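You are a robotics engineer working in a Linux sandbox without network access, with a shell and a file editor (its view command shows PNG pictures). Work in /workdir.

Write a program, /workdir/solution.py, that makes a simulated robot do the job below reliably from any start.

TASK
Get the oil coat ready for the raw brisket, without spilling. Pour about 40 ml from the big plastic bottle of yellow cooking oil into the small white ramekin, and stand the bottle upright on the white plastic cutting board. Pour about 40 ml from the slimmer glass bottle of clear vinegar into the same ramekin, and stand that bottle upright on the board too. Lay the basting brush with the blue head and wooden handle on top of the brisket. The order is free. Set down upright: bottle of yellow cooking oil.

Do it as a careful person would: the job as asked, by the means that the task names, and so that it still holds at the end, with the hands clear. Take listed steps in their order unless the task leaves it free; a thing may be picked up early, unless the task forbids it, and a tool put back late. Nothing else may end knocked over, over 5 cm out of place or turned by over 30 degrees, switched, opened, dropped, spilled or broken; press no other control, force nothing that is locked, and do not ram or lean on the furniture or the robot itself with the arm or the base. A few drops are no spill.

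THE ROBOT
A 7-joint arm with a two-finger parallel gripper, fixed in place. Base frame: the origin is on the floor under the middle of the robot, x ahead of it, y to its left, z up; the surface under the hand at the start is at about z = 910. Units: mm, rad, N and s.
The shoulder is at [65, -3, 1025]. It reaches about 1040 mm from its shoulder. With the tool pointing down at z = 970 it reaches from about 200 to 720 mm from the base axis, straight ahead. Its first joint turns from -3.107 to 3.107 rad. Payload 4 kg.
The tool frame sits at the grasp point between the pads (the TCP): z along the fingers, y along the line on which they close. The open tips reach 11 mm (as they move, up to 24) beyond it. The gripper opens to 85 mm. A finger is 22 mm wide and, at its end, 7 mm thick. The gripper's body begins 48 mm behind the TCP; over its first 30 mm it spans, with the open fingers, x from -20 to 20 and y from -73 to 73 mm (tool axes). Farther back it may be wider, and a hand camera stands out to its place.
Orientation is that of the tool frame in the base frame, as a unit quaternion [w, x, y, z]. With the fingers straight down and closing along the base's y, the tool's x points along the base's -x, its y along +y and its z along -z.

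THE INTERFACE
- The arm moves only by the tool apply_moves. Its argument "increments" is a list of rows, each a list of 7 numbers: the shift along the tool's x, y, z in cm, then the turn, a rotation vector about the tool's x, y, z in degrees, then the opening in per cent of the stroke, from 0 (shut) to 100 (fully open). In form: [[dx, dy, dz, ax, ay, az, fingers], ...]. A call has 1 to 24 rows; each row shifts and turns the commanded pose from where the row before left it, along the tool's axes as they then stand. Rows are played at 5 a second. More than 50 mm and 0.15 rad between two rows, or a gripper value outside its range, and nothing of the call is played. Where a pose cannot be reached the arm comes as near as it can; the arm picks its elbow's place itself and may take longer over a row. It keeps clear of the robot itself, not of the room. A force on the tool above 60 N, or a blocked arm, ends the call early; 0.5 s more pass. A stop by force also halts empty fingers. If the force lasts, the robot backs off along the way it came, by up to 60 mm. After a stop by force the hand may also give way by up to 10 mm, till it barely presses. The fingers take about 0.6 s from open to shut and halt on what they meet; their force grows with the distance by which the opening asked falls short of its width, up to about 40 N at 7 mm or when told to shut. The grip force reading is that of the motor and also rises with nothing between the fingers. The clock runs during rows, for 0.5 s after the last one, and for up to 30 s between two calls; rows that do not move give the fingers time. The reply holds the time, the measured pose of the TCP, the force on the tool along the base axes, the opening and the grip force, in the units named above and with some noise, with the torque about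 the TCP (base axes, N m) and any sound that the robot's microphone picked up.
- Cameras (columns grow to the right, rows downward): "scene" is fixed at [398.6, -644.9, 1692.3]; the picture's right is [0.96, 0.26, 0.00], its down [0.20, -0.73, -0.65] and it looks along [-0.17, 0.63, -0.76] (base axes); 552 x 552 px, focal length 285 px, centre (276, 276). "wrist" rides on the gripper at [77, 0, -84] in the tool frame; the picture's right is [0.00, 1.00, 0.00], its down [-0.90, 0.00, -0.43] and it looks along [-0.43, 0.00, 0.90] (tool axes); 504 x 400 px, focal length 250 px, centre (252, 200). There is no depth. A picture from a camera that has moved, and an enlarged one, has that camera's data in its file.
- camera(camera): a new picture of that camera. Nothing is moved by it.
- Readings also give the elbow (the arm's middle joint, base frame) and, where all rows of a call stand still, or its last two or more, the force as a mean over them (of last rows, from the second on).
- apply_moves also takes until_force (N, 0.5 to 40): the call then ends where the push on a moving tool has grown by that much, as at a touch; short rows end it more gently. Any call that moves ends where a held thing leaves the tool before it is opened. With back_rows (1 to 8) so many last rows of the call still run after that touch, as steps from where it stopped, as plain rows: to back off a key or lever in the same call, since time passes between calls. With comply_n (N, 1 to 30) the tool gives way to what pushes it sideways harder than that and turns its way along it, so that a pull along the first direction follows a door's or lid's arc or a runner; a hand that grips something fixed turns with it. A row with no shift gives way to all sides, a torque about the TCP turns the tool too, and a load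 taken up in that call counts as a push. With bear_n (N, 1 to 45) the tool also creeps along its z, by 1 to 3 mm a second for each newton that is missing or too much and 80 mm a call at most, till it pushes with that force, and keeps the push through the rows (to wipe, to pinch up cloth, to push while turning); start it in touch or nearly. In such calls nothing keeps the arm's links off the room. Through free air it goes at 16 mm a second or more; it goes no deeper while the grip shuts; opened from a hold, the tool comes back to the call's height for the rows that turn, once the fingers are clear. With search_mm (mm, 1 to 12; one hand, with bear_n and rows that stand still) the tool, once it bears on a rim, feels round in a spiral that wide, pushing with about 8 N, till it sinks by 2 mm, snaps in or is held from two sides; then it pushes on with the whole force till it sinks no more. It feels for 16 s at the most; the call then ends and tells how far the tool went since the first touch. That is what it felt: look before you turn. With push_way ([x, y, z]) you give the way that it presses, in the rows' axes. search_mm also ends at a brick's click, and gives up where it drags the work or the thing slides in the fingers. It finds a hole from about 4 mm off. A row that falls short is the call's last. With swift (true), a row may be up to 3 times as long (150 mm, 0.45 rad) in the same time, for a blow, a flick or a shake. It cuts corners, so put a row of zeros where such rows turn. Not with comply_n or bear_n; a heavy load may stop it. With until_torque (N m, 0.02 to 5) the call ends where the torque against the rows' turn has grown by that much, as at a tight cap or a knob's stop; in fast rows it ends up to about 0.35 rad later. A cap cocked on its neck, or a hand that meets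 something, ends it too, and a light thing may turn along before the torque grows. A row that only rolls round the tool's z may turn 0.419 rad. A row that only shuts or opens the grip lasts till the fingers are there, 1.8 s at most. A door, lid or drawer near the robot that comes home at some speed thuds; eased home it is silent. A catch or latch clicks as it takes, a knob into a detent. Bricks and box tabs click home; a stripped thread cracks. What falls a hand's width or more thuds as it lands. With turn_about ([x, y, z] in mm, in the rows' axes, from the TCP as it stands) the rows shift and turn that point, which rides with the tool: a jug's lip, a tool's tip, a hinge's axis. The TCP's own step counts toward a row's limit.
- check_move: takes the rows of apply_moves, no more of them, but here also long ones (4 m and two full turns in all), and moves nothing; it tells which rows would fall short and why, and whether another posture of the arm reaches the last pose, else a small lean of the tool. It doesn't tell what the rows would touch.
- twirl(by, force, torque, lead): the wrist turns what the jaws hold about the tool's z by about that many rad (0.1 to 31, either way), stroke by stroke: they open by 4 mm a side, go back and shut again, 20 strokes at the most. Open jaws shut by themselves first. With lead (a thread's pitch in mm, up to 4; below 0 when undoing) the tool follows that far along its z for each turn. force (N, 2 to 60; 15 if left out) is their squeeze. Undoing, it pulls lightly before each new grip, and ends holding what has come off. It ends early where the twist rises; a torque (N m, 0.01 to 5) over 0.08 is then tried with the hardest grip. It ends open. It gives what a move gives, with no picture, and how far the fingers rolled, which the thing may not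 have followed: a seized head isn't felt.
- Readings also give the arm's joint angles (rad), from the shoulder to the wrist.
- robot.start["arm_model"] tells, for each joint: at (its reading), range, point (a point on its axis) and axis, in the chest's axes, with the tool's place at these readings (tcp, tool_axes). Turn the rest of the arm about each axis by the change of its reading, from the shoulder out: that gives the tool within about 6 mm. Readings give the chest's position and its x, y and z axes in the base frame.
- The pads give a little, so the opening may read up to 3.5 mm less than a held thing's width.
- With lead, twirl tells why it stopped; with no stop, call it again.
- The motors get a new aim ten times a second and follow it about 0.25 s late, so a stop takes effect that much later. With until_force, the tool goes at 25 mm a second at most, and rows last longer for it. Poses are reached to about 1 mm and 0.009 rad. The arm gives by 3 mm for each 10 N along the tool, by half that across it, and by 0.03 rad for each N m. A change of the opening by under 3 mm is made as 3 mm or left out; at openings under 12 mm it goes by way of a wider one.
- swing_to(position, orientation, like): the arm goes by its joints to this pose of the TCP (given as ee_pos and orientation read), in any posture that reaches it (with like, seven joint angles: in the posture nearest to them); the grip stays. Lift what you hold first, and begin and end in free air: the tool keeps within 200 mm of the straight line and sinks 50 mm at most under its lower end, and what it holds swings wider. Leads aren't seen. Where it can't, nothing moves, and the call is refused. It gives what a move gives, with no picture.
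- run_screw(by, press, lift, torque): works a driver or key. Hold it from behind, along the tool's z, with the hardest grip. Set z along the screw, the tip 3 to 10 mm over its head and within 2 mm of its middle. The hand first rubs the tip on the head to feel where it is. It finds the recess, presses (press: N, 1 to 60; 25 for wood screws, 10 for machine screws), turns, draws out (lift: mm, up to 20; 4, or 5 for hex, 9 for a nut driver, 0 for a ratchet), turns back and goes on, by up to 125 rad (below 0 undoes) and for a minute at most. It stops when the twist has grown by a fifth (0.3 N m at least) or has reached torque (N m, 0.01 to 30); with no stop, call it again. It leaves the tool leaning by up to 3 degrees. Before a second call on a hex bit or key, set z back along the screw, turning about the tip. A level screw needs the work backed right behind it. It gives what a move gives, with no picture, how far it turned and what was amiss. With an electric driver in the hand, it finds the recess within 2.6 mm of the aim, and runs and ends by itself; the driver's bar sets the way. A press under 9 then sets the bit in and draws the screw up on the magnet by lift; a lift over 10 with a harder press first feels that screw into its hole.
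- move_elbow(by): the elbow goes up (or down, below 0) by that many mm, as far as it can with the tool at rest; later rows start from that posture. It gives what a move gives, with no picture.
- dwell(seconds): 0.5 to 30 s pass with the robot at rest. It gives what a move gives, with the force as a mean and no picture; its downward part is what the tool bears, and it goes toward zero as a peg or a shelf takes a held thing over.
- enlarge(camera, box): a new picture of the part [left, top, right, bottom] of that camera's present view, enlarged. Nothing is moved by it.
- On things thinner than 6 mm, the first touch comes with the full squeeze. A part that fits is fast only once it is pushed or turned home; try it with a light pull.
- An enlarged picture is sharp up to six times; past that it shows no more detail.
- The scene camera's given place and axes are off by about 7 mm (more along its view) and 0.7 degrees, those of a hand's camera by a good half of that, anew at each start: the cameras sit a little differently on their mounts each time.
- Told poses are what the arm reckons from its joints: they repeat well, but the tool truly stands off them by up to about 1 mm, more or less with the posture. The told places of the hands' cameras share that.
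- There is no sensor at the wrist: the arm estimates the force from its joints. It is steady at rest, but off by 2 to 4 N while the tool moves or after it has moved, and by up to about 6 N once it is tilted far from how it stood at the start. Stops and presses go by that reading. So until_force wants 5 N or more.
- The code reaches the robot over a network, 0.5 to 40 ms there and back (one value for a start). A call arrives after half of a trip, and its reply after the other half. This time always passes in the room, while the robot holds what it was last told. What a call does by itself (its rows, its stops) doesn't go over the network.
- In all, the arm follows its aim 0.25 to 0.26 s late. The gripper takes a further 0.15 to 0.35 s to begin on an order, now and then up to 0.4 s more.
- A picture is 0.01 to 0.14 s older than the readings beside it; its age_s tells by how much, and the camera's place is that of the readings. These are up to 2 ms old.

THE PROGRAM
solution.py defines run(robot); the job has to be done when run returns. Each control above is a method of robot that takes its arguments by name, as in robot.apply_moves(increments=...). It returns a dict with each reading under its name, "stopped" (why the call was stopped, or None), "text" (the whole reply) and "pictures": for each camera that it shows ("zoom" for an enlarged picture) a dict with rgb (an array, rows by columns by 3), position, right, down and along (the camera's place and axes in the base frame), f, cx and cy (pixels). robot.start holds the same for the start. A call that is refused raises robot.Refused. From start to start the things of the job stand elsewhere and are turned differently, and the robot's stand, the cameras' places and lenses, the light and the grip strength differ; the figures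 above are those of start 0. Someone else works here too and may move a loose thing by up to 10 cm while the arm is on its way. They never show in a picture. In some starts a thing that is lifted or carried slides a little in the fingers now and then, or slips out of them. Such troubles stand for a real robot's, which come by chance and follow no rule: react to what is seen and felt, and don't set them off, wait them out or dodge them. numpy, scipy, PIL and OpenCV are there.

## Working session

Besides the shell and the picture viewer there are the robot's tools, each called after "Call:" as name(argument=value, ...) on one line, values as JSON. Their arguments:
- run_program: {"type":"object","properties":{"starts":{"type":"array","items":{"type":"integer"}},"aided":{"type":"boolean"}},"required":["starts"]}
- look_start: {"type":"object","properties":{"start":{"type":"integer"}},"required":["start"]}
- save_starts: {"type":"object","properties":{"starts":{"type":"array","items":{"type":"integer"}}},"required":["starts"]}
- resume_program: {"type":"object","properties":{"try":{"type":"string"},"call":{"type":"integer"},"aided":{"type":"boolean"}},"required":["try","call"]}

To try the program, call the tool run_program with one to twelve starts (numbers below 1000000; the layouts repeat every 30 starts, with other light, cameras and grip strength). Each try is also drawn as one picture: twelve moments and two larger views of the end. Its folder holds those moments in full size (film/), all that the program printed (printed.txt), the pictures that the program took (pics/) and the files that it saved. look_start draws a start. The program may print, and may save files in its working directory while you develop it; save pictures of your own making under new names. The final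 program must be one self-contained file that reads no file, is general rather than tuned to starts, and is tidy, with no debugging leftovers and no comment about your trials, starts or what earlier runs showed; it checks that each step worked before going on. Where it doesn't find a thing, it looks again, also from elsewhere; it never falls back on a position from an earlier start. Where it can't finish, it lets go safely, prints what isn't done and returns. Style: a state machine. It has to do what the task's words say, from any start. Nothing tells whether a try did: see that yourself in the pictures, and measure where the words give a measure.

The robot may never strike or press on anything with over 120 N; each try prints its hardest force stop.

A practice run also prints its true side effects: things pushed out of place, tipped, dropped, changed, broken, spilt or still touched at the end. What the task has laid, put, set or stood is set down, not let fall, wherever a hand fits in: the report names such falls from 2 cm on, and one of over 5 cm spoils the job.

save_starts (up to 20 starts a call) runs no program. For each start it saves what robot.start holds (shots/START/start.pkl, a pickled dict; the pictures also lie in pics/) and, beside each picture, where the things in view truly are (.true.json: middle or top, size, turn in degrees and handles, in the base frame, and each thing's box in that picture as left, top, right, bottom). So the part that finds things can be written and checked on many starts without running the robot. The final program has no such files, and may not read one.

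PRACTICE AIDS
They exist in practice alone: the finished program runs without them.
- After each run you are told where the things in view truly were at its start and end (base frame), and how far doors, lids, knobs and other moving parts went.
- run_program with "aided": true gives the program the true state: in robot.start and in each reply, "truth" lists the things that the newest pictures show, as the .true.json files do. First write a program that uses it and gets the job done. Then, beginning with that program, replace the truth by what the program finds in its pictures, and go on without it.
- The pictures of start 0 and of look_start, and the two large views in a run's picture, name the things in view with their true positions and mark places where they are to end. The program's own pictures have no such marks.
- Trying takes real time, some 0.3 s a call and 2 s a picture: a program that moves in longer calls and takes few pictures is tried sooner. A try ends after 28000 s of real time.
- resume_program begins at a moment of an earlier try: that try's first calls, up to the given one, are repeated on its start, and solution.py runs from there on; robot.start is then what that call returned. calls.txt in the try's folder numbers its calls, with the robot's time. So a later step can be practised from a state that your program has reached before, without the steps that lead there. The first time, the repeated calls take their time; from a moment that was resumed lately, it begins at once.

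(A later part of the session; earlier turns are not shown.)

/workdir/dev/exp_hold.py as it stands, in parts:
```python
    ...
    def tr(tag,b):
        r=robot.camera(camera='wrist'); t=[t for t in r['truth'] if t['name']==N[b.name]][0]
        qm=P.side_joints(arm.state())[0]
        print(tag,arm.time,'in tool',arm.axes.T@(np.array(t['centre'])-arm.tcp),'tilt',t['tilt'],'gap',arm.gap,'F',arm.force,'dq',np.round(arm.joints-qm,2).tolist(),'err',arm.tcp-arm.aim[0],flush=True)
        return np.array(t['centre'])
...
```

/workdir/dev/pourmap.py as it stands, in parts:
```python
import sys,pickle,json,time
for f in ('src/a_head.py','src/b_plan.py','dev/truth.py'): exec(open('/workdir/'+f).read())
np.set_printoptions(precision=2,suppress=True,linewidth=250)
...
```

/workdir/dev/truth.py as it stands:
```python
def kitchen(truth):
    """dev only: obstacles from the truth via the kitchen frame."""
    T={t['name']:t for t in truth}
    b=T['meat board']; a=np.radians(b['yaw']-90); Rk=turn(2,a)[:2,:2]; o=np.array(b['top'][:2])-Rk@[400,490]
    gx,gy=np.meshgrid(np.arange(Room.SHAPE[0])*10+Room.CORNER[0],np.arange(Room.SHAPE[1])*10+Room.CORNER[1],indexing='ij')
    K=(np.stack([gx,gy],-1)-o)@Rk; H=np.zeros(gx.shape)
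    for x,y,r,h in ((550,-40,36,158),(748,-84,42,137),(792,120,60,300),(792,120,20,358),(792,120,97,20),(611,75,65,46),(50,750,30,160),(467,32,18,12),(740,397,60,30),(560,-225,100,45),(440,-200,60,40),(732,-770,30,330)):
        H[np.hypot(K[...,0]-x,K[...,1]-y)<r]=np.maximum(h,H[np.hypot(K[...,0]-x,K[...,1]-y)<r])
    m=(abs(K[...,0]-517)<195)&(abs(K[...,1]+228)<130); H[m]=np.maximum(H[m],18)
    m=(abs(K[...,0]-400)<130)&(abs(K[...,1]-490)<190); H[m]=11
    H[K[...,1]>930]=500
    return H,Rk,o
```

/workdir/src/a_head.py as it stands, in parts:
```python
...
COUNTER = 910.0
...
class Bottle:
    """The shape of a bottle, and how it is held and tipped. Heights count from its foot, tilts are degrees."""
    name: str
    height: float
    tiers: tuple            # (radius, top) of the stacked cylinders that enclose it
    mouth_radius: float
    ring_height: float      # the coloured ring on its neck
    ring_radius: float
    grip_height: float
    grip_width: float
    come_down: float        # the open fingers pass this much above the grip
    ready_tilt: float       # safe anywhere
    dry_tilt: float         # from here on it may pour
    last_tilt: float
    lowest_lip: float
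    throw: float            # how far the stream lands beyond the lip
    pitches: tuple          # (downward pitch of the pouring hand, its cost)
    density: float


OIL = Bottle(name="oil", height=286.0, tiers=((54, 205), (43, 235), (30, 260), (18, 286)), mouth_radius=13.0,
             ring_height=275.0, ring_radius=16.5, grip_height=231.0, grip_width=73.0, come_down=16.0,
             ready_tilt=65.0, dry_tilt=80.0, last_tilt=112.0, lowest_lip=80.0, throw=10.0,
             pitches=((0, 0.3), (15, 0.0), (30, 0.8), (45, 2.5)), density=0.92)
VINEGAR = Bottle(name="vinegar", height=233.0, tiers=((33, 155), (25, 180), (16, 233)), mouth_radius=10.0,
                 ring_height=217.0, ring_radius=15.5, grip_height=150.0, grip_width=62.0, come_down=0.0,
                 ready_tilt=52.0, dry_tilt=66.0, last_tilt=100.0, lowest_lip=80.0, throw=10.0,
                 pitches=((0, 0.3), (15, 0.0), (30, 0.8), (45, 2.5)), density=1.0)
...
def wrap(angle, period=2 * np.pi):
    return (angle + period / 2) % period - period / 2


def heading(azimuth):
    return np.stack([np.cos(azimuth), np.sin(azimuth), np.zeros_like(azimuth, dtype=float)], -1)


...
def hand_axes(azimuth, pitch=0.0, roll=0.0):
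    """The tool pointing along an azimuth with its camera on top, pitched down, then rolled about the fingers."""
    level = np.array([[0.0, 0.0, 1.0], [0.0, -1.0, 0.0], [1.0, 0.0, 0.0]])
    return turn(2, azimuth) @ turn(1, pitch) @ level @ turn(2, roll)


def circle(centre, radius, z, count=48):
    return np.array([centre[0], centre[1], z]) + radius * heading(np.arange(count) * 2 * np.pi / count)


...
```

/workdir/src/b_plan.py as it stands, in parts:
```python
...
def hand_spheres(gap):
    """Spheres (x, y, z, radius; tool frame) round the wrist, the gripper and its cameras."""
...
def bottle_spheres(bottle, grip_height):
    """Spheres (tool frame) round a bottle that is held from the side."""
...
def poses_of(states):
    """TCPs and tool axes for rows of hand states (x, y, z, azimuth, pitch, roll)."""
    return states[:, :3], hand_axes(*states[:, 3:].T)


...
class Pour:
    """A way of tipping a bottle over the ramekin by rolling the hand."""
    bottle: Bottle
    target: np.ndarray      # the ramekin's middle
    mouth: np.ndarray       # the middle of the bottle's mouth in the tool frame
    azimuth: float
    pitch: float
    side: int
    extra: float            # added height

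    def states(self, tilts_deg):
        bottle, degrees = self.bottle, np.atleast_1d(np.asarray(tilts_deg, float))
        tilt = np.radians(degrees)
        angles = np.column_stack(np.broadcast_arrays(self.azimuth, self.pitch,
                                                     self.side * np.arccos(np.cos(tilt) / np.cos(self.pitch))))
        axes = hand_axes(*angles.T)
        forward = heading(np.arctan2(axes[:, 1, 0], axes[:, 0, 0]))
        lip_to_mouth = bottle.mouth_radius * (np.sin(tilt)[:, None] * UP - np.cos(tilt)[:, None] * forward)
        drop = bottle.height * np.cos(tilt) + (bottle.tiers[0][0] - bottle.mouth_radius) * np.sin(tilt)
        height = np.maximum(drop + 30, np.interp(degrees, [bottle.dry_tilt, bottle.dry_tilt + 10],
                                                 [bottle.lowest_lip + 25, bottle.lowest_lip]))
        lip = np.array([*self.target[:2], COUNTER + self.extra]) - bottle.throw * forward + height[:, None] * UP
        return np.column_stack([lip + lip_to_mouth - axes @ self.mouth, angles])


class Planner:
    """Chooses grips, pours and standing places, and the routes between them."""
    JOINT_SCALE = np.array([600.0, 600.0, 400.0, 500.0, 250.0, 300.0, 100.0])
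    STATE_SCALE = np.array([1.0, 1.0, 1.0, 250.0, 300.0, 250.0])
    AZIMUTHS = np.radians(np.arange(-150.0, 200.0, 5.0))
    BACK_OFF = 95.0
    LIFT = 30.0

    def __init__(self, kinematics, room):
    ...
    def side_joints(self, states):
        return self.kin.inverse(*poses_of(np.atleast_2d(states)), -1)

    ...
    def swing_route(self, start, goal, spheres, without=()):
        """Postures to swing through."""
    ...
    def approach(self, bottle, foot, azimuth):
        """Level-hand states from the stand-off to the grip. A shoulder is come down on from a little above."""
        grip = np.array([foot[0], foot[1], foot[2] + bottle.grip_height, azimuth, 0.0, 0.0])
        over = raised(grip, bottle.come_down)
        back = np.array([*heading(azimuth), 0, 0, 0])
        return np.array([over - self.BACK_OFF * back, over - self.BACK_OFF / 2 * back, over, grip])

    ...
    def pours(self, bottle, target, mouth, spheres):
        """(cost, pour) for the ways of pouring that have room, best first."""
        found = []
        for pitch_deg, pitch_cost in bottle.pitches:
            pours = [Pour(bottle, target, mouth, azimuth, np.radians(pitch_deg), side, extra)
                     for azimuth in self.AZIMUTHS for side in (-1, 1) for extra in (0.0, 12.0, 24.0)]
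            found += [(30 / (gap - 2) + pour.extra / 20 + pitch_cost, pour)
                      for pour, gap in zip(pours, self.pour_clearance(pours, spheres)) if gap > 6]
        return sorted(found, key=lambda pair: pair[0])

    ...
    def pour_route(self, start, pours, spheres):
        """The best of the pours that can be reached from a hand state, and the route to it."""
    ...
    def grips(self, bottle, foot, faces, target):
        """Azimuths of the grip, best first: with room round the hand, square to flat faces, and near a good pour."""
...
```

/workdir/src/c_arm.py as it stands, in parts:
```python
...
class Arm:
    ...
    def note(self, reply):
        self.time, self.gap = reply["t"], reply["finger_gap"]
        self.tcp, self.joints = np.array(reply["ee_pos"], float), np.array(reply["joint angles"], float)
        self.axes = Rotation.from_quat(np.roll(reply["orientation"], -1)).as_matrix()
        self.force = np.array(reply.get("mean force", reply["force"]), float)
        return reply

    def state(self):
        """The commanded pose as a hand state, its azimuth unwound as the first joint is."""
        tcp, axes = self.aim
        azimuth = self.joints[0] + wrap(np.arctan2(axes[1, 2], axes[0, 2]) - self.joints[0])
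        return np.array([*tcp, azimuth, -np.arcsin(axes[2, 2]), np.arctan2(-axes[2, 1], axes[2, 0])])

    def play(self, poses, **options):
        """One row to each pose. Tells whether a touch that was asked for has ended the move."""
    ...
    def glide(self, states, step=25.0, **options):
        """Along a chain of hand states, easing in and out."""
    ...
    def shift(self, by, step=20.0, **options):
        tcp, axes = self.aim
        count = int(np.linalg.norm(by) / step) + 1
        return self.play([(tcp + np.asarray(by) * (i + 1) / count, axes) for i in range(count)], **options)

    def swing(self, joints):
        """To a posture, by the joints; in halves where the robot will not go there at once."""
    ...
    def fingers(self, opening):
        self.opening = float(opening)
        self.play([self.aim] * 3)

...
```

View /workdir/dev/m.png

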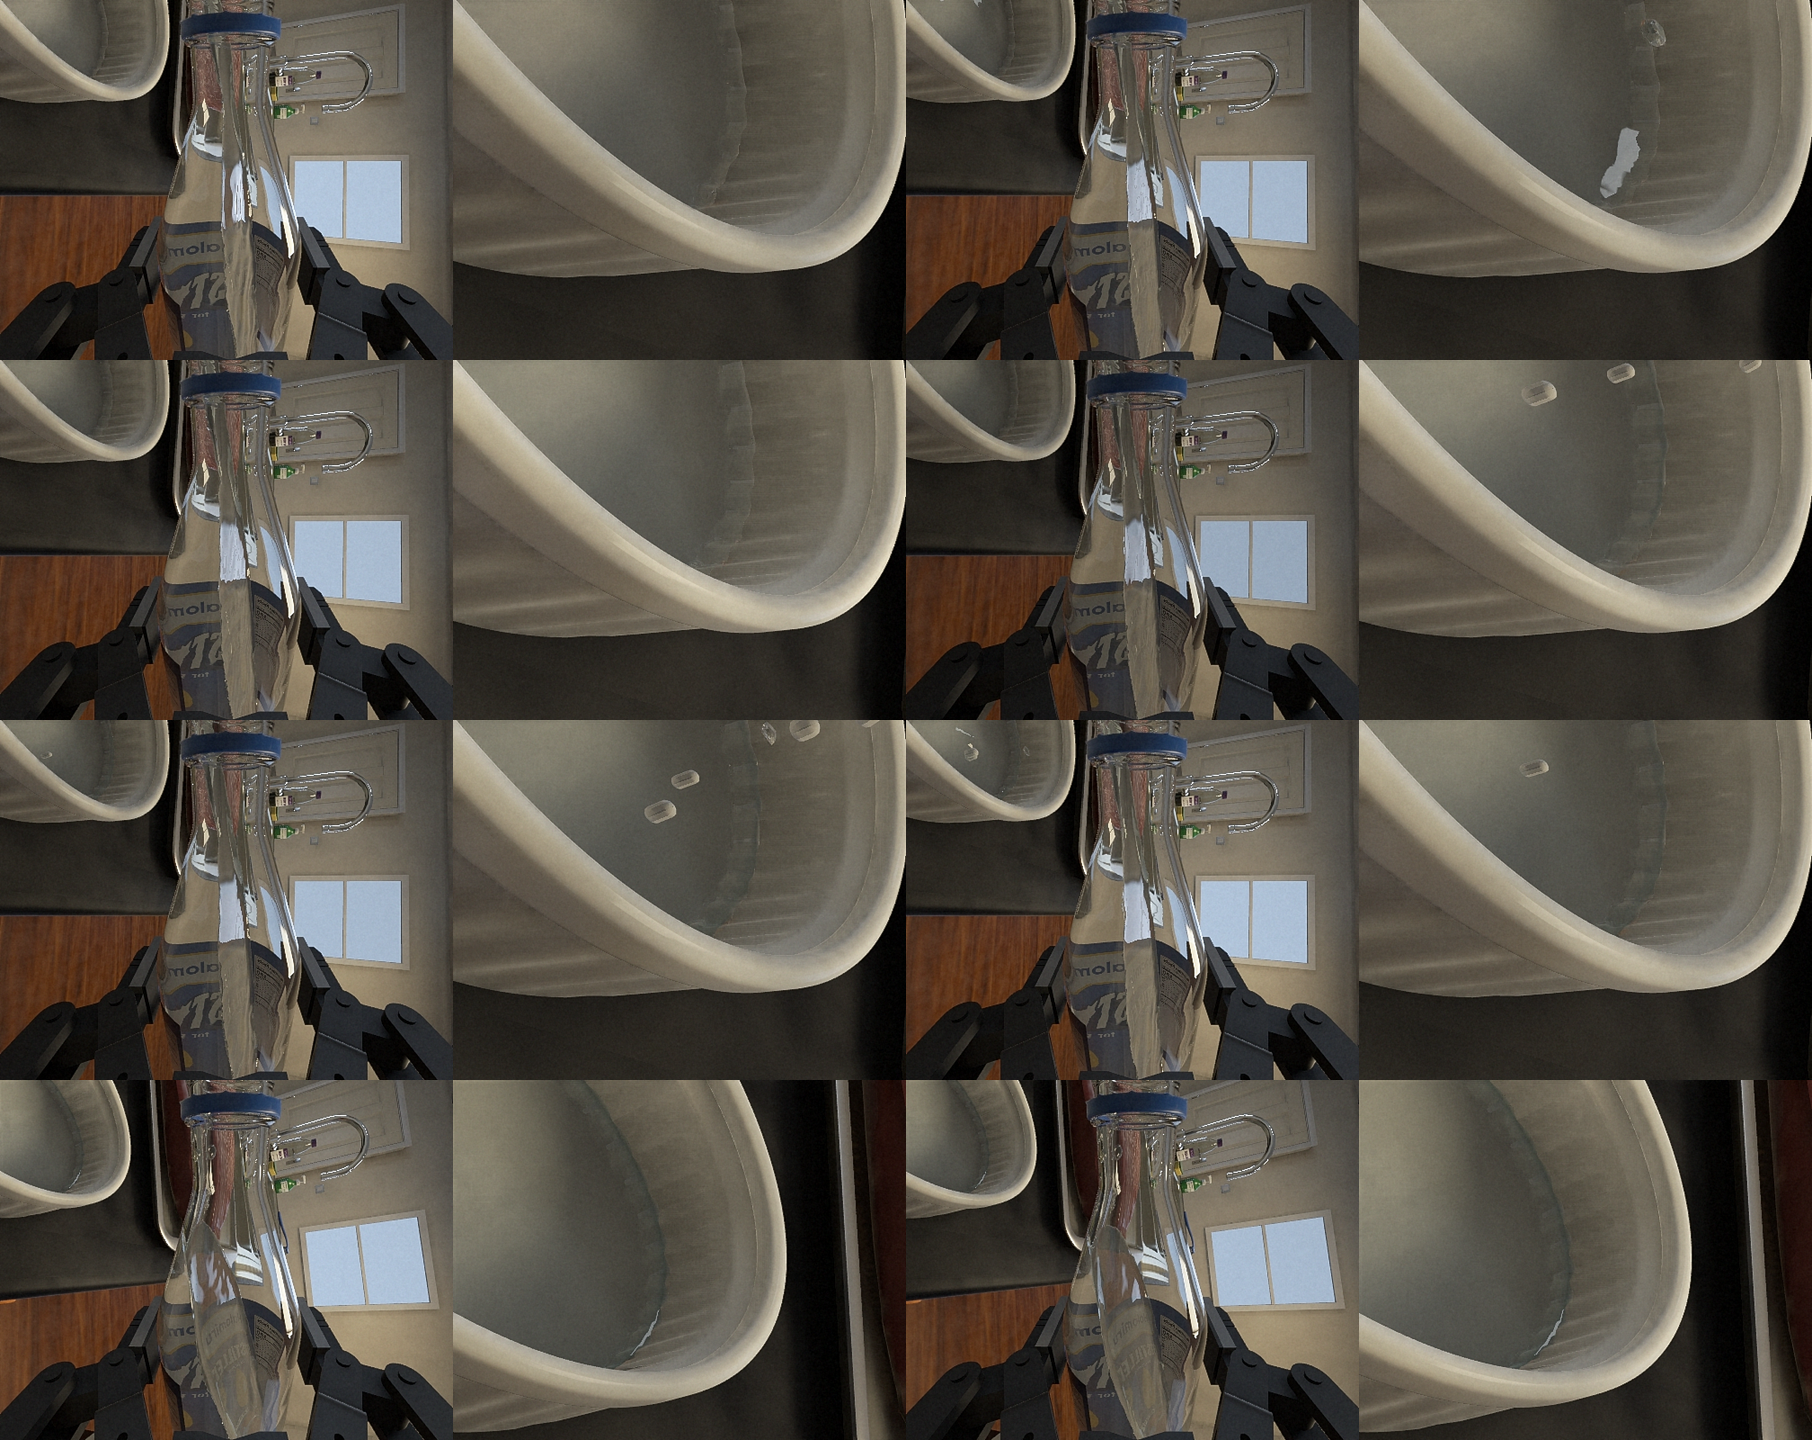

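```bash
cd /workdir; python3 - <<'E'
s=open('src/b_plan.py').read()
i=s.index('    def states(self, tilts_deg):'); j=s.index('class Planner')
s=s[:i]+'''    def angles(self, tilts_deg):
        roll = np.arccos(np.cos(np.radians(np.atleast_1d(tilts_deg))) / np.cos(self.pitch))
        return np.column_stack(np.broadcast_arrays(self.azimuth, self.pitch, self.side * roll))

    def states(self, tilts_deg):
        """Hand states for the bottle's tilts. The TCP stays put, except where the foot has to clear the counter."""
        bottle, tilt = self.bottle, np.radians(np.atleast_1d(tilts_deg))
        axes = hand_axes(*self.angles(bottle.usual_tilt)[0])
        forward = heading(np.arctan2(axes[1, 0], axes[0, 0]))
        tcp = self.target - axes @ self.mouth - bottle.throw * forward
        hang = (bottle.height - self.mouth[0]) * np.cos(tilt) + bottle.tiers[0][0] * np.sin(tilt)
        z = COUNTER + np.maximum(self.height, hang + self.height - 75)
        return np.column_stack([np.full(len(z), tcp[0]), np.full(len(z), tcp[1]), z, self.angles(tilts_deg)])


'''+s[j:]
s=s.replace("    extra: float            # added height","    height: float           # of the TCP over the counter")
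s=s.replace("""side, extra)
                     for azimuth in self.AZIMUTHS for side in (-1, 1) for extra in (0.0, 12.0, 24.0)]
            found += [(30 / (gap - 2) + pour.extra / 20 + pitch_cost, pour)""","""side, height)
                     for azimuth in self.AZIMUTHS for side in (-1, 1) for height in (100.0, 112.0, 124.0)]
            found += [(30 / (gap - 2) + (pour.height - 100) / 20 + pitch_cost, pour)""")
open('src/b_plan.py','w').write(s)
s=open('src/a_head.py').read()
s=s.replace("    lowest_lip: float\n","").replace("    last_tilt: float\n","    usual_tilt: float\n    last_tilt: float\n")
s=s.replace("grip_height=231.0, grip_width=73.0, come_down=16.0","grip_height=277.0, grip_width=29.0, come_down=0.0")
s=s.replace("dry_tilt=80.0, last_tilt=112.0, lowest_lip=80.0,","dry_tilt=86.0, usual_tilt=98.0, last_tilt=112.0,")
s=s.replace("grip_height=150.0, grip_width=62.0","grip_height=122.0, grip_width=65.0")
s=s.replace("dry_tilt=66.0, last_tilt=100.0, lowest_lip=80.0,","dry_tilt=70.0, usual_tilt=84.0, last_tilt=100.0,")
open('src/a_head.py','w').write(s)
s=open('dev/exp_hold.py').read()
i=s.index("    mode={")
s=s[:i]+'''    mode={3:('v',122,15),18:('o',276,15),25:('o',276,0),9:('o',219,0)}[[k for k,x in ((3,(490,263)),(18,(440,313)),(25,(447,329)),(9,(402,270))) if np.hypot(*(feet['vinegar'][:2]-x))<3][0]]
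    b=dataclasses.replace(OIL if mode[0]=='o' else VINEGAR,grip_height=float(mode[1]))
    if mode[1]==219: b=dataclasses.replace(b,come_down=28.,grip_width=80.)
    faces=np.radians(T[N['oil']]['yaw']) if mode[1]==219 else None
    az=next(P.grips(b,feet[b.name],faces,ram))
    if faces is not None: az-=wrap(az-faces,np.pi/2)
    ap=P.approach(b,feet[b.name],az)
    for q in P.swing_route(arm.joints,P.side_joints(ap[0])[0],hand_spheres(85))[1:]:
        arm.swing(q); print('swing',arm.time,np.round(arm.joints-q,2).tolist())
    tr('standoff',b)
    if faces is None: arm.glide(ap,step=15)
    else:
        arm.glide(ap[:3],step=15); print(arm.shift([0,0,-42],3,until_force=6),arm.tcp[2]-910)
    tr('at',b); arm.fingers(0); tr('shut',b); arm.shift([0,0,30],10); c=tr('lift',b)
    sph=np.vstack([hand_spheres(b.grip_width),bottle_spheres(b,b.grip_height)]); mouth=arm.axes.T@(c-arm.tcp)+[b.height/2,0,0]
    pours=[(c,p) for c,p in P.pours(b,ram,mouth,sph) if abs(p.pitch-np.radians(mode[2]))<0.01]
    pour,route=P.pour_route(arm.state(),pours,sph); print(pour.azimuth,pour.side,pour.height)
    arm.glide(route); tr('ready',b)
    arm.glide(pour.states(np.linspace(b.ready_tilt,b.dry_tilt+4,5))); tr('dry',b)
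    def look(tag):
        pic=robot.camera(camera='wrist')['pictures']['wrist']
        pts=np.vstack([circle(ram,46,910),circle(ram,46,956),circle(ram,20,1030)]); d=pts-pic['position']; z=d@pic['along']
        uv=np.c_[pic['cx']+pic['f']*(d@pic['right'])/z,pic['cy']+pic['f']*(d@pic['down'])/z]
        lo=np.maximum(uv.min(0),0); hi=np.minimum(uv.max(0),[504,400])
        robot.enlarge(camera='wrist',box=[int(lo[0]),int(lo[1]),int(hi[0]),int(hi[1])])
    look('dry'); t=b.dry_tilt+4
    def rest(s):
        r=arm.note(robot.dwell(seconds=s)); print('   ',r['t'],r['mean force'],r['torque'],r['joint angles'],r['finger_gap'],flush=True); return arm.force[2]
    while t<b.last_tilt:
        t+=1.0; arm.play(zip(*poses_of(pour.states(t)))); print(t,arm.time,arm.force)
        f0=rest(0.5); f1=rest(0.5)
        if f1-f0>0.04 and rest(0.5)-f1>0.02: break
    for i in range(4):
        rest(1.0); look(0)
    t+=0.5; arm.play(zip(*poses_of(pour.states(t)))); print(t,arm.time,arm.force)
    for i in range(3):
        rest(1.0); look(0)
    tr('pour',b)
    arm.glide(pour.states([t,t-8])); print('back'); rest(1); rest(1);  look(0)
    arm.glide(pour.states([t-8,t-6])); print('fwd'); rest(1); rest(1); tr('end',b)
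'''
open('dev/exp_hold.py','w').write(s)
E
cat src/a_head.py <(echo) src/b_plan.py <(echo;echo) src/c_arm.py dev/truth.py dev/exp_hold.py > solution.py; python3 -c "import ast;ast.parse(open('solution.py').read())"
```

```text
(no output)
```

Call:
run_program(starts=[3,18,25,9], aided=true)

```text
start 3: the program ran to its end; ended at 81 s after 85 calls; force stops 0; side effects: vinegar tipped; vinegar is still touched; picture: runs/014_start3/film.png
truly, at the start (base frame, mm): bottle of cooking oil middle [576.0, 161.0, 1053.0], turned 60.0 degrees; rub bowl middle [461.0, 22.0, 933.0], turned 118.0 degrees; meat board top [500.0, 490.0, 921.0], turned 90.0 degrees; bottle of vinegar middle [490.0, 263.0, 1026.0], turned 90.0 degrees; basting brush middle [650.0, 300.0, 916.0], turned 90.0 degrees; raw beef brisket middle [635.0, -221.0, 932.0]; plastic board middle [500.0, 490.0, 915.0], turned 90.0 degrees
truly, at the end (base frame, mm): bottle of cooking oil middle [576.0, 161.0, 1053.0], turned 60.0 degrees; rub bowl middle [461.0, 22.0, 933.0], turned 119.0 degrees; meat board top [500.0, 490.0, 921.0], turned 90.0 degrees; bottle of vinegar middle [346.0, -28.0, 1009.0], turned 105.0 degrees; basting brush middle [650.0, 300.0, 916.0], turned 90.0 degrees; raw beef brisket middle [635.0, -221.0, 932.0]; green oil cap middle [567.0, 32.0, 916.0], turned 90.0 degrees; salt canister middle [650.0, -40.0, 989.0], turned 90.0 degrees; salt dial middle [649.0, -42.0, 1066.0], turned to 0.0 degrees (shut -90.0, open 120.0); grey baking sheet middle [617.0, -228.0, 919.0], turned 89.0 degrees; used paper towel middle [711.0, 63.0, 923.0], its own corners [[666.0, 149.0, 911.0], [654.0, 71.0, 938.0], [764.0, 61.0, 936.0], [781.0, 102.0, 910.0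]], 61% lying open; utensil drawer middle [642.0, -60.0, 758.0], slid to 0.0 (shut 0.0, open 385.0)
truly, parts that move: dial turns from 0 (shut) to 355 (open) degrees: 0 at the start, 0 to 0 on the way, 0 at the end; kitchen scale tare button slides from 0 (shut) to 2 (open) mm: -0 at the start, -0 to -0 on the way, -0 at the end; head of the pepper mill turns from 0 (shut) to 3600 (open) degrees: -0 at the start, -0 to -0 on the way, -0 at the end; salt dial turns from -90 (shut) to 120 (open) degrees: 0 at the start, 0 to 0 on the way, 0 at the end; utensil drawer slides from 0 (shut) to 385 (open) mm: 0 at the start, 0 to 0 on the way, 0 at the end
 -2.15, -1.501, 1.663] 65.1
    51.5 [-0.27, -0.43, -9.86] [-0.44, -0.42, 0.03] [0.908, 0.517, -0.094, 2.342, -2.15, -1.501, 1.663] 65.1
84.0 52.2 [ -0.5  -0.2 -10.6]
    53.2 [-0.51, -0.2, -10.59] [-0.57, -0.48, 0.02] [0.904, 0.517, -0.096, 2.34, -2.152, -1.501, 1.679] 65.1
    54.2 [-0.52, -0.2, -10.55] [-0.56, -0.5, 0.04] [0.904, 0.517, -0.096, 2.34, -2.152, -1.501, 1.679] 65.1
85.0 55.0 [  0.2   0.2 -10.6]
    56.0 [-0.31, -0.17, -10.58] [-0.59, -0.42, 0.16] [0.904, 0.518, -0.099, 2.34, -2.15, -1.504, 1.698] 65.1
    57.0 [-0.7, -0.23, -10.57] [-0.6, -0.4, 0.15] [0.904, 0.518, -0.099, 2.34, -2.15, -1.504, 1.698] 65.1
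86.0 57.7 [ -0.6   0.2 -11.3]
    58.7 [-0.53, 0.12, -11.2] [-0.7, -0.45, 0.11] [0.899, 0.518, -0.099, 2.339, -2.152, -1.506, 1.714] 65.1
    59.7 [-0.53, 0.12, -11.1] [-0.71, -0.45, 0.13] [0.899, 0.518, -0.099, 2.339, -2.152, -1.506, 1.714] 65.1
    60.8 [-0.53, 0.11, -11.05] [-0.7, -0.43, 0.1] [0.899, 0.518, -0.099, 2.339, -2.152, -1.506, 1.714] 65.1
    62.3 [-0.52, 0.15, -11.02] [-0.73, -0.46, 0.12] [0.899, 0.518, -0.099, 2.339, -2.152, -1.506, 1.714] 65.1
    63.8 [-0.51, 0.12, -10.98] [-0.71, -0.45, 0.12] [0.899, 0.518, -0.099, 2.339, -2.152, -1.506, 1.714] 65.1
    65.4 [-0.46, 0.14, -10.98] [-0.72, -0.44, 0.11] [0.899, 0.518, -0.099, 2.339, -2.152, -1.506, 1.714] 65.1
    67.0 [-0.46, 0.18, -11.0] [-0.73, -0.45, 0.12] [0.899, 0.518, -0.099, 2.339, -2.152, -1.506, 1.714] 65.1
86.5 67.8 [  0.2   0.2 -10.1]
    69.3 [0.22, 0.26, -10.1] [-0.64, -0.42, -0.04] [0.901, 0.517, -0.105, 2.344, -2.152, -1.506, 1.724] 65.1
    70.8 [0.2, 0.26, -10.03] [-0.63, -0.4, -0.04] [0.901, 0.517, -0.105, 2.344, -2.152, -1.506, 1.724] 65.1
    72.4 [0.23, 0.26, -10.01] [-0.65, -0.4, -0.03] [0.901, 0.517, -0.105, 2.344, -2.152, -1.506, 1.724] 65.1
pour 72.4 in tool [-4.8 -0.8  0.7] tilt 87 gap 65.1 F [  0.2   0.3 -10. ] dq [-0.08, 0.0, -0.1, 0.0, 0.01, -0.04, -0.03] err [-0.6 -0.1  0.2]
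back
    75.3 [0.19, -0.82, -9.47] [-0.52, -0.38, 0.1] [0.916, 0.513, -0.084, 2.34, -2.154, -1.497, 1.59] 65.1
    76.8 [0.21, -0.82, -9.46] [-0.52, -0.41, 0.08] [0.916, 0.513, -0.084, 2.34, -2.154, -1.497, 1.59] 65.1
fwd
    79.1 [-0.56, -1.25, -9.05] [-0.53, -0.51, 0.11] [0.911, 0.517, -0.087, 2.339, -2.154, -1.501, 1.623] 65.1
    80.6 [-0.52, -1.23, -9.08] [-0.55, -0.51, 0.12] [0.911, 0.517, -0.087, 2.339, -2.154, -1.501, 1.623] 65.1
end 80.6 in tool [-5.9 -0.2  0.7] tilt 81 gap 65.1 F [-0.5 -1.2 -9.1] dq [-0.07, 0.0, -0.09, -0.0, 0.01, -0.04, -0.02] err [0.4 0.3 0.3]

start 18: the program crashed; ended at 25 s after 8 calls; force stops 0; side effects: none; picture: runs/014_start18/film.png
truly, at the start (base frame, mm): bottle of cooking oil middle [526.0, 211.0, 1053.0], turned 60.0 degrees; rub bowl middle [440.0, 55.0, 933.0], turned -1.0 degrees; meat board top [450.0, 540.0, 921.0], turned 90.0 degrees; bottle of vinegar middle [440.0, 313.0, 1026.0], turned 90.0 degrees; basting brush middle [600.0, 350.0, 916.0], turned 90.0 degrees; raw beef brisket middle [585.0, -171.0, 932.0]; salt dial middle [599.0, 9.0, 1066.0], turned to 0.0 degrees (shut -90.0, open 120.0); salt canister middle [600.0, 10.0, 989.0], turned 90.0 degrees; grey baking sheet middle [567.0, -178.0, 919.0], turned 89.0 degrees; green oil cap middle [517.0, 82.0, 916.0], turned 90.0 degrees
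truly, at the end (base frame, mm): bottle of cooking oil middle [525.0, 210.0, 1053.0], turned 65.0 degrees; rub bowl middle [440.0, 55.0, 933.0], turned -1.0 degrees; meat board top [450.0, 540.0, 921.0], turned 90.0 degrees; bottle of vinegar middle [440.0, 313.0, 1026.0], turned 90.0 degrees; basting brush middle [600.0, 350.0, 916.0], turned 90.0 degrees; raw beef brisket middle [585.0, -171.0, 932.0]; salt dial middle [599.0, 9.0, 1066.0], turned to 0.0 degrees (shut -90.0, open 120.0); salt canister middle [600.0, 10.0, 989.0], turned 90.0 degrees; green oil cap middle [517.0, 82.0, 916.0], turned 90.0 degrees; used paper towel middle [661.0, 114.0, 923.0], its own corners [[616.0, 200.0, 911.0], [604.0, 121.0, 938.0], [714.0, 112.0, 936.0], [731.0, 152.0, 910.0]], 61% lying open; roll of paper towels middle [842.0, 170.0, 1069.0], turned 90.0 degrees; paper towel on the roll middle [841.0, 143.0, 1066.0], its own corners [[917.0, 180.0, 930.0], [937.0, 159.0, 1200.0], [793.0, 198.0, 1201.0], [793.0, 199.0, 930.0]], 5% lying open; paper towel on the roll middle [861.0, 184.0, 1067.0], its own corners [[794.0, 199.0, 930.0], [793.0, 199.0, 1201.0], [852.0, 115.0, 1204.0], [847.0, 114.0, 933.0]], 3% lying open; pepper lid middle [798.0, -33.0, 1039.0], turned 55.0 degrees; wooden towel holder middle [842.0, 170.0, 1089.0], turned 115.0 degrees; jar of black pepper middle [798.0, -33.0, 977.0], turned 55.0 degrees
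truly, parts that move: salt dial turns from -90 (shut) to 120 (open) degrees: 0 at the start, 0 to 0 on the way, 0 at the end
swing 19.7 [-0.0, -0.0, -0.0, -0.0, 0.0, 0.0, -0.0]
standoff 19.7 in tool [-132.6    0.1   95.2] tilt 0 gap 85.1 F [-1.3 -4.5  0.6] dq [-0.0, -0.0, -0.0, -0.0, 0.0, 0.0, -0.0] err [-0.1  0.1 -0.2]
at 22.1 in tool [-132.9    0.4   -0.1] tilt 0 gap 85.1 F [-2.5 -4.8  0.7] dq [-0.06, 0.0, -0.08, -0.0, 0.02, 0.03, -0.01] err [-0.4  0.4 -0.1]
shut 24.1 in tool [-134.1    0.3   -0.1] tilt 0 gap 31.5 F [-2.3 -4.7  2. ] dq [-0.06, -0.0, -0.08, -0.0, 0.02, 0.03, -0.0] err [-0.3  0.2  1.1]
Traceback (most recent call last):
  File "solution.py", line 539, in run
    tr('at',b); arm.fingers(0); tr('shut',b); arm.shift([0,0,30],10); c=tr('lift',b)
                                              ~~~~~~~~~^^^^^^^^^^^^^
  File "solution.py", line 475, in shift
    return self.play([(tcp + np.asarray(by) * (i + 1) / count, axes) for i in range(count)], **options)
           ~~~~~~~~~^^^^^^^^^^^^^^^^^^^^^^^^^^^^^^^^^^^^^^^^^^^^^^^^^^^^^^^^^^^^^^^^^^^^^^^^^^^^^^^^^^^
  File "solution.py", line 447, in play
    self.check(reply["stopped"], touch_wanted="until_force" in options)
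    ~~~~~~~~~~^^^^^^^^^^^^^^^^^^^^^^^^^^^^^^^^^^^^^^^^^^^^^^^^^^^^^^^^^
  File "solution.py", line 455, in check
    raise Lost("the held thing left the fingers")
<run_path>.Lost: the held thing left the fingers

start 25: the program ran to its end; ended at 79 s after 80 calls; force stops 0; side effects: oil tipped; oil is still touched; picture: runs/014_start25/film.png
truly, at the start (base frame, mm): bottle of cooking oil middle [576.0, 261.0, 1053.0], turned 60.0 degrees; rub bowl middle [459.0, 97.0, 933.0], turned 178.0 degrees; meat board top [500.0, 590.0, 921.0], turned 90.0 degrees; bottle of vinegar middle [447.0, 329.0, 1026.0], turned 85.0 degrees; basting brush middle [650.0, 400.0, 916.0], turned 90.0 degrees; raw beef brisket middle [635.0, -121.0, 932.0]; salt dial middle [649.0, 58.0, 1066.0], turned to 0.0 degrees (shut -90.0, open 120.0); green oil cap middle [567.0, 132.0, 916.0], turned 90.0 degrees; salt canister middle [650.0, 60.0, 989.0], turned 90.0 degrees
truly, at the end (base frame, mm): bottle of cooking oil middle [315.0, 149.0, 1035.0], turned 72.0 degrees; rub bowl middle [459.0, 97.0, 933.0], turned 178.0 degrees; meat board top [500.0, 590.0, 921.0], turned 90.0 degrees; bottle of vinegar middle [447.0, 329.0, 1026.0], turned 85.0 degrees; basting brush middle [650.0, 400.0, 916.0], turned 90.0 degrees; raw beef brisket middle [635.0, -121.0, 932.0]; green oil cap middle [567.0, 132.0, 916.0], turned 90.0 degrees; salt dial middle [649.0, 58.0, 1066.0], turned to 0.0 degrees (shut -90.0, open 120.0); salt canister middle [650.0, 60.0, 989.0], turned 90.0 degrees; used paper towel middle [711.0, 163.0, 923.0], its own corners [[666.0, 249.0, 911.0], [654.0, 171.0, 938.0], [764.0, 161.0, 936.0], [781.0, 202.0, 910.0]], 61% lying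 open; grey baking sheet middle [617.0, -128.0, 919.0], turned 89.0 degrees; utensil drawer middle [642.0, 40.0, 758.0], slid to 0.0 (shut 0.0, open 385.0); pepper lid middle [847.0, 16.0, 1039.0], turned 55.0 degrees; jar of black pepper middle [847.0, 16.0, 977.0], turned 55.0 degrees
truly, parts that move: salt dial turns from -90 (shut) to 120 (open) degrees: 0 at the start, 0 to 0 on the way, 0 at the end; utensil drawer slides from 0 (shut) to 385 (open) mm: 0 at the start, 0 to 0 on the way, 0 at the end
13, 0.698, 0.147, 2.414, 1.672, -1.672, -1.719] 30.0
    49.0 [6.59, -6.07, -6.78] [-0.26, -0.55, 0.91] [-0.513, 0.698, 0.147, 2.414, 1.672, -1.672, -1.719] 30.0
98.0 49.7 [ 5.3 -5.  -4.4]
    50.7 [5.17, -5.06, -4.21] [-0.53, -0.32, 0.71] [-0.511, 0.691, 0.148, 2.412, 1.672, -1.667, -1.744] 30.0
    51.7 [5.19, -5.04, -4.19] [-0.54, -0.32, 0.71] [-0.51, 0.691, 0.148, 2.412, 1.672, -1.667, -1.744] 30.0
99.0 52.5 [ 5.  -7.9 -5.5]
    53.5 [5.11, -8.04, -5.56] [-0.44, -0.5, 0.88] [-0.511, 0.695, 0.148, 2.414, 1.672, -1.669, -1.758] 30.0
    54.5 [5.11, -8.05, -5.55] [-0.43, -0.5, 0.88] [-0.511, 0.695, 0.148, 2.414, 1.672, -1.669, -1.758] 30.0
100.0 55.2 [ 3.7 -8.7 -4.3]
    56.3 [3.88, -8.63, -4.23] [-0.56, -0.28, 0.86] [-0.511, 0.698, 0.147, 2.412, 1.672, -1.67, -1.775] 30.0
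    57.3 [3.87, -8.62, -4.19] [-0.57, -0.26, 0.87] [-0.511, 0.698, 0.147, 2.412, 1.672, -1.67, -1.775] 30.0
    58.3 [3.88, -8.6, -4.14] [-0.56, -0.26, 0.87] [-0.511, 0.698, 0.147, 2.412, 1.672, -1.67, -1.775] 30.0
    59.9 [3.87, -8.62, -4.09] [-0.55, -0.26, 0.87] [-0.511, 0.698, 0.147, 2.412, 1.672, -1.67, -1.775] 30.0
    61.5 [3.88, -8.64, -4.02] [-0.56, -0.24, 0.85] [-0.511, 0.698, 0.147, 2.412, 1.672, -1.67, -1.777] 30.0
    63.1 [3.88, -8.64, -3.97] [-0.55, -0.23, 0.86] [-0.511, 0.698, 0.147, 2.412, 1.672, -1.67, -1.777] 30.0
    64.7 [3.88, -8.63, -3.92] [-0.56, -0.23, 0.85] [-0.511, 0.698, 0.147, 2.412, 1.672, -1.67, -1.777] 30.0
100.5 65.5 [ 3.8 -8.6 -3.9]
    67.0 [3.88, -8.61, -3.87] [-0.53, -0.23, 0.85] [-0.511, 0.698, 0.147, 2.412, 1.672, -1.67, -1.777] 30.0
    68.6 [3.84, -8.61, -3.85] [-0.55, -0.22, 0.86] [-0.511, 0.698, 0.147, 2.412, 1.672, -1.67, -1.777] 30.0
    70.2 [3.84, -8.62, -3.82] [-0.54, -0.22, 0.86] [-0.511, 0.698, 0.147, 2.412, 1.672, -1.67, -1.777] 30.0
pour 70.2 in tool [-132.4   10.1  -26.9] tilt 96 gap 30.0 F [ 3.8 -8.6 -3.8] dq [0.11, 0.0, 0.15, -0.0, 0.01, -0.1, 0.01] err [ 0.4 -0.2  0.4]
back
    73.2 [2.72, -8.24, -5.45] [-0.39, -0.56, 0.73] [-0.517, 0.691, 0.14, 2.416, 1.67, -1.662, -1.646] 30.0
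    74.7 [2.73, -8.25, -5.44] [-0.41, -0.55, 0.73] [-0.517, 0.691, 0.14, 2.416, 1.67, -1.662, -1.646] 30.0
fwd
    77.1 [3.37, -6.83, -3.98] [-0.53, -0.34, 0.72] [-0.517, 0.695, 0.14, 2.414, 1.67, -1.663, -1.681] 30.0
    78.6 [3.34, -6.8, -3.99] [-0.54, -0.33, 0.72] [-0.517, 0.695, 0.14, 2.414, 1.67, -1.663, -1.681] 30.0
end 78.6 in tool [-132.2    9.8  -26.6] tilt 90 gap 30.0 F [ 3.3 -6.8 -4. ] dq [0.1, 0.0, 0.14, -0.0, 0.0, -0.09, 0.0] err [0.5 0.  0.2]

start 9: the program ran to its end; ended at 83 s after 83 calls; force stops 0; side effects: oil tipped; oil is still touched; picture: runs/014_start9/film.png
truly, at the start (base frame, mm): bottle of cooking oil middle [517.0, 217.0, 1053.0], turned -1.0 degrees; rub bowl middle [430.0, 42.0, 933.0], turned 5.0 degrees; meat board top [450.0, 540.0, 921.0], turned 90.0 degrees; bottle of vinegar middle [402.0, 270.0, 1026.0], turned -179.0 degrees; basting brush middle [600.0, 350.0, 916.0], turned 90.0 degrees; raw beef brisket middle [585.0, -171.0, 932.0]; plastic board middle [450.0, 540.0, 915.0], turned 90.0 degrees
truly, at the end (base frame, mm): bottle of cooking oil middle [284.0, 95.0, 1012.0], turned -15.0 degrees; rub bowl middle [430.0, 42.0, 933.0], turned 5.0 degrees; meat board top [450.0, 540.0, 921.0], turned 90.0 degrees; bottle of vinegar middle [402.0, 270.0, 1026.0], turned -179.0 degrees; basting brush middle [600.0, 350.0, 916.0], turned 90.0 degrees; raw beef brisket middle [585.0, -171.0, 932.0]; green oil cap middle [517.0, 82.0, 916.0], turned 90.0 degrees; salt canister middle [600.0, 10.0, 989.0], turned 90.0 degrees; salt dial middle [599.0, 9.0, 1066.0], turned to 0.0 degrees (shut -90.0, open 120.0); used paper towel middle [661.0, 114.0, 923.0], its own corners [[616.0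, 200.0, 911.0], [604.0, 121.0, 938.0], [714.0, 112.0, 936.0], [731.0, 152.0, 910.0]], 61% lying open; grey baking sheet middle [567.0, -178.0, 919.0], turned 89.0 degrees
truly, parts that move: salt dial turns from -90 (shut) to 120 (open) degrees: 0 at the start, 0 to 0 on the way, 0 at the end
08, 0.99] [-0.667, 0.785, 0.286, 2.393, 2.103, -1.737, -1.59] 81.2
    53.9 [3.87, -1.37, -0.15] [-0.89, 0.08, 1.0] [-0.667, 0.785, 0.286, 2.393, 2.103, -1.737, -1.59] 81.2
99.0 54.6 [ 2.  -1.4 -0.2]
    55.6 [1.99, -1.35, -0.31] [-0.89, 0.1, 0.77] [-0.665, 0.784, 0.29, 2.393, 2.103, -1.738, -1.613] 81.2
    56.6 [1.99, -1.36, -0.32] [-0.91, 0.1, 0.81] [-0.665, 0.784, 0.29, 2.393, 2.103, -1.738, -1.613] 81.2
100.0 57.3 [ 2.3 -1.1 -0.5]
    58.4 [2.41, -0.94, -0.54] [-0.91, 0.06, 0.8] [-0.665, 0.791, 0.29, 2.391, 2.103, -1.742, -1.621] 81.2
    59.4 [2.43, -0.94, -0.53] [-0.88, 0.06, 0.8] [-0.665, 0.792, 0.29, 2.391, 2.103, -1.742, -1.621] 81.2
101.0 60.1 [ 1.4 -0.9 -1. ]
    61.1 [1.45, -0.97, -0.98] [-0.78, 0.05, 0.63] [-0.661, 0.787, 0.295, 2.391, 2.103, -1.742, -1.642] 81.2
    62.1 [1.45, -0.99, -0.94] [-0.76, 0.05, 0.64] [-0.661, 0.787, 0.295, 2.391, 2.103, -1.742, -1.642] 81.2
    63.1 [1.47, -0.98, -0.9] [-0.78, 0.06, 0.63] [-0.661, 0.787, 0.295, 2.391, 2.103, -1.742, -1.642] 81.2
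    64.6 [1.46, -0.98, -0.87] [-0.77, 0.06, 0.65] [-0.661, 0.787, 0.295, 2.391, 2.103, -1.742, -1.642] 81.2
    66.2 [1.47, -0.98, -0.86] [-0.79, 0.07, 0.62] [-0.661, 0.787, 0.295, 2.391, 2.103, -1.742, -1.642] 81.2
    67.8 [1.42, -0.93, -0.84] [-0.79, 0.07, 0.62] [-0.661, 0.787, 0.295, 2.391, 2.103, -1.742, -1.642] 81.2
    69.3 [1.4, -0.9, -0.82] [-0.75, 0.06, 0.63] [-0.661, 0.787, 0.295, 2.391, 2.103, -1.742, -1.642] 81.2
101.5 70.1 [ 1.3 -0.5 -0.5]
    71.6 [1.43, -0.44, -0.25] [-0.83, 0.08, 0.6] [-0.661, 0.792, 0.295, 2.395, 2.105, -1.742, -1.642] 81.2
    73.2 [1.47, -0.4, -0.21] [-0.83, 0.1, 0.58] [-0.661, 0.792, 0.295, 2.395, 2.105, -1.742, -1.644] 81.2
    74.7 [1.48, -0.39, -0.13] [-0.85, 0.09, 0.61] [-0.661, 0.792, 0.295, 2.395, 2.105, -1.742, -1.644] 81.2
pour 74.7 in tool [-72.6   6.5   2.1] tilt 95 gap 81.2 F [ 1.5 -0.4 -0.1] dq [0.22, 0.01, 0.3, 0.01, 0.01, -0.18, 0.11] err [ 0.1 -0.2  1.1]
back
    77.6 [0.92, -1.71, -0.11] [-0.91, -0.13, 0.55] [-0.681, 0.785, 0.269, 2.393, 2.103, -1.726, -1.52] 81.2
    79.1 [0.93, -1.76, -0.13] [-0.89, -0.14, 0.56] [-0.681, 0.785, 0.269, 2.393, 2.103, -1.726, -1.52] 81.2
fwd
    81.4 [2.45, -1.86, 0.21] [-0.97, 0.02, 0.84] [-0.661, 0.789, 0.293, 2.393, 2.103, -1.74, -1.548] 81.2
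    82.9 [2.51, -1.84, 0.25] [-0.98, 0.03, 0.85] [-0.661, 0.789, 0.293, 2.393, 2.103, -1.74, -1.548] 81.2
end 82.9 in tool [-71.7   6.3   1.5] tilt 89 gap 81.2 F [ 2.5 -1.8  0.2] dq [0.22, 0.01, 0.29, 0.01, 0.01, -0.18, 0.1] err [ 0.8 -0.6  1.4]
```

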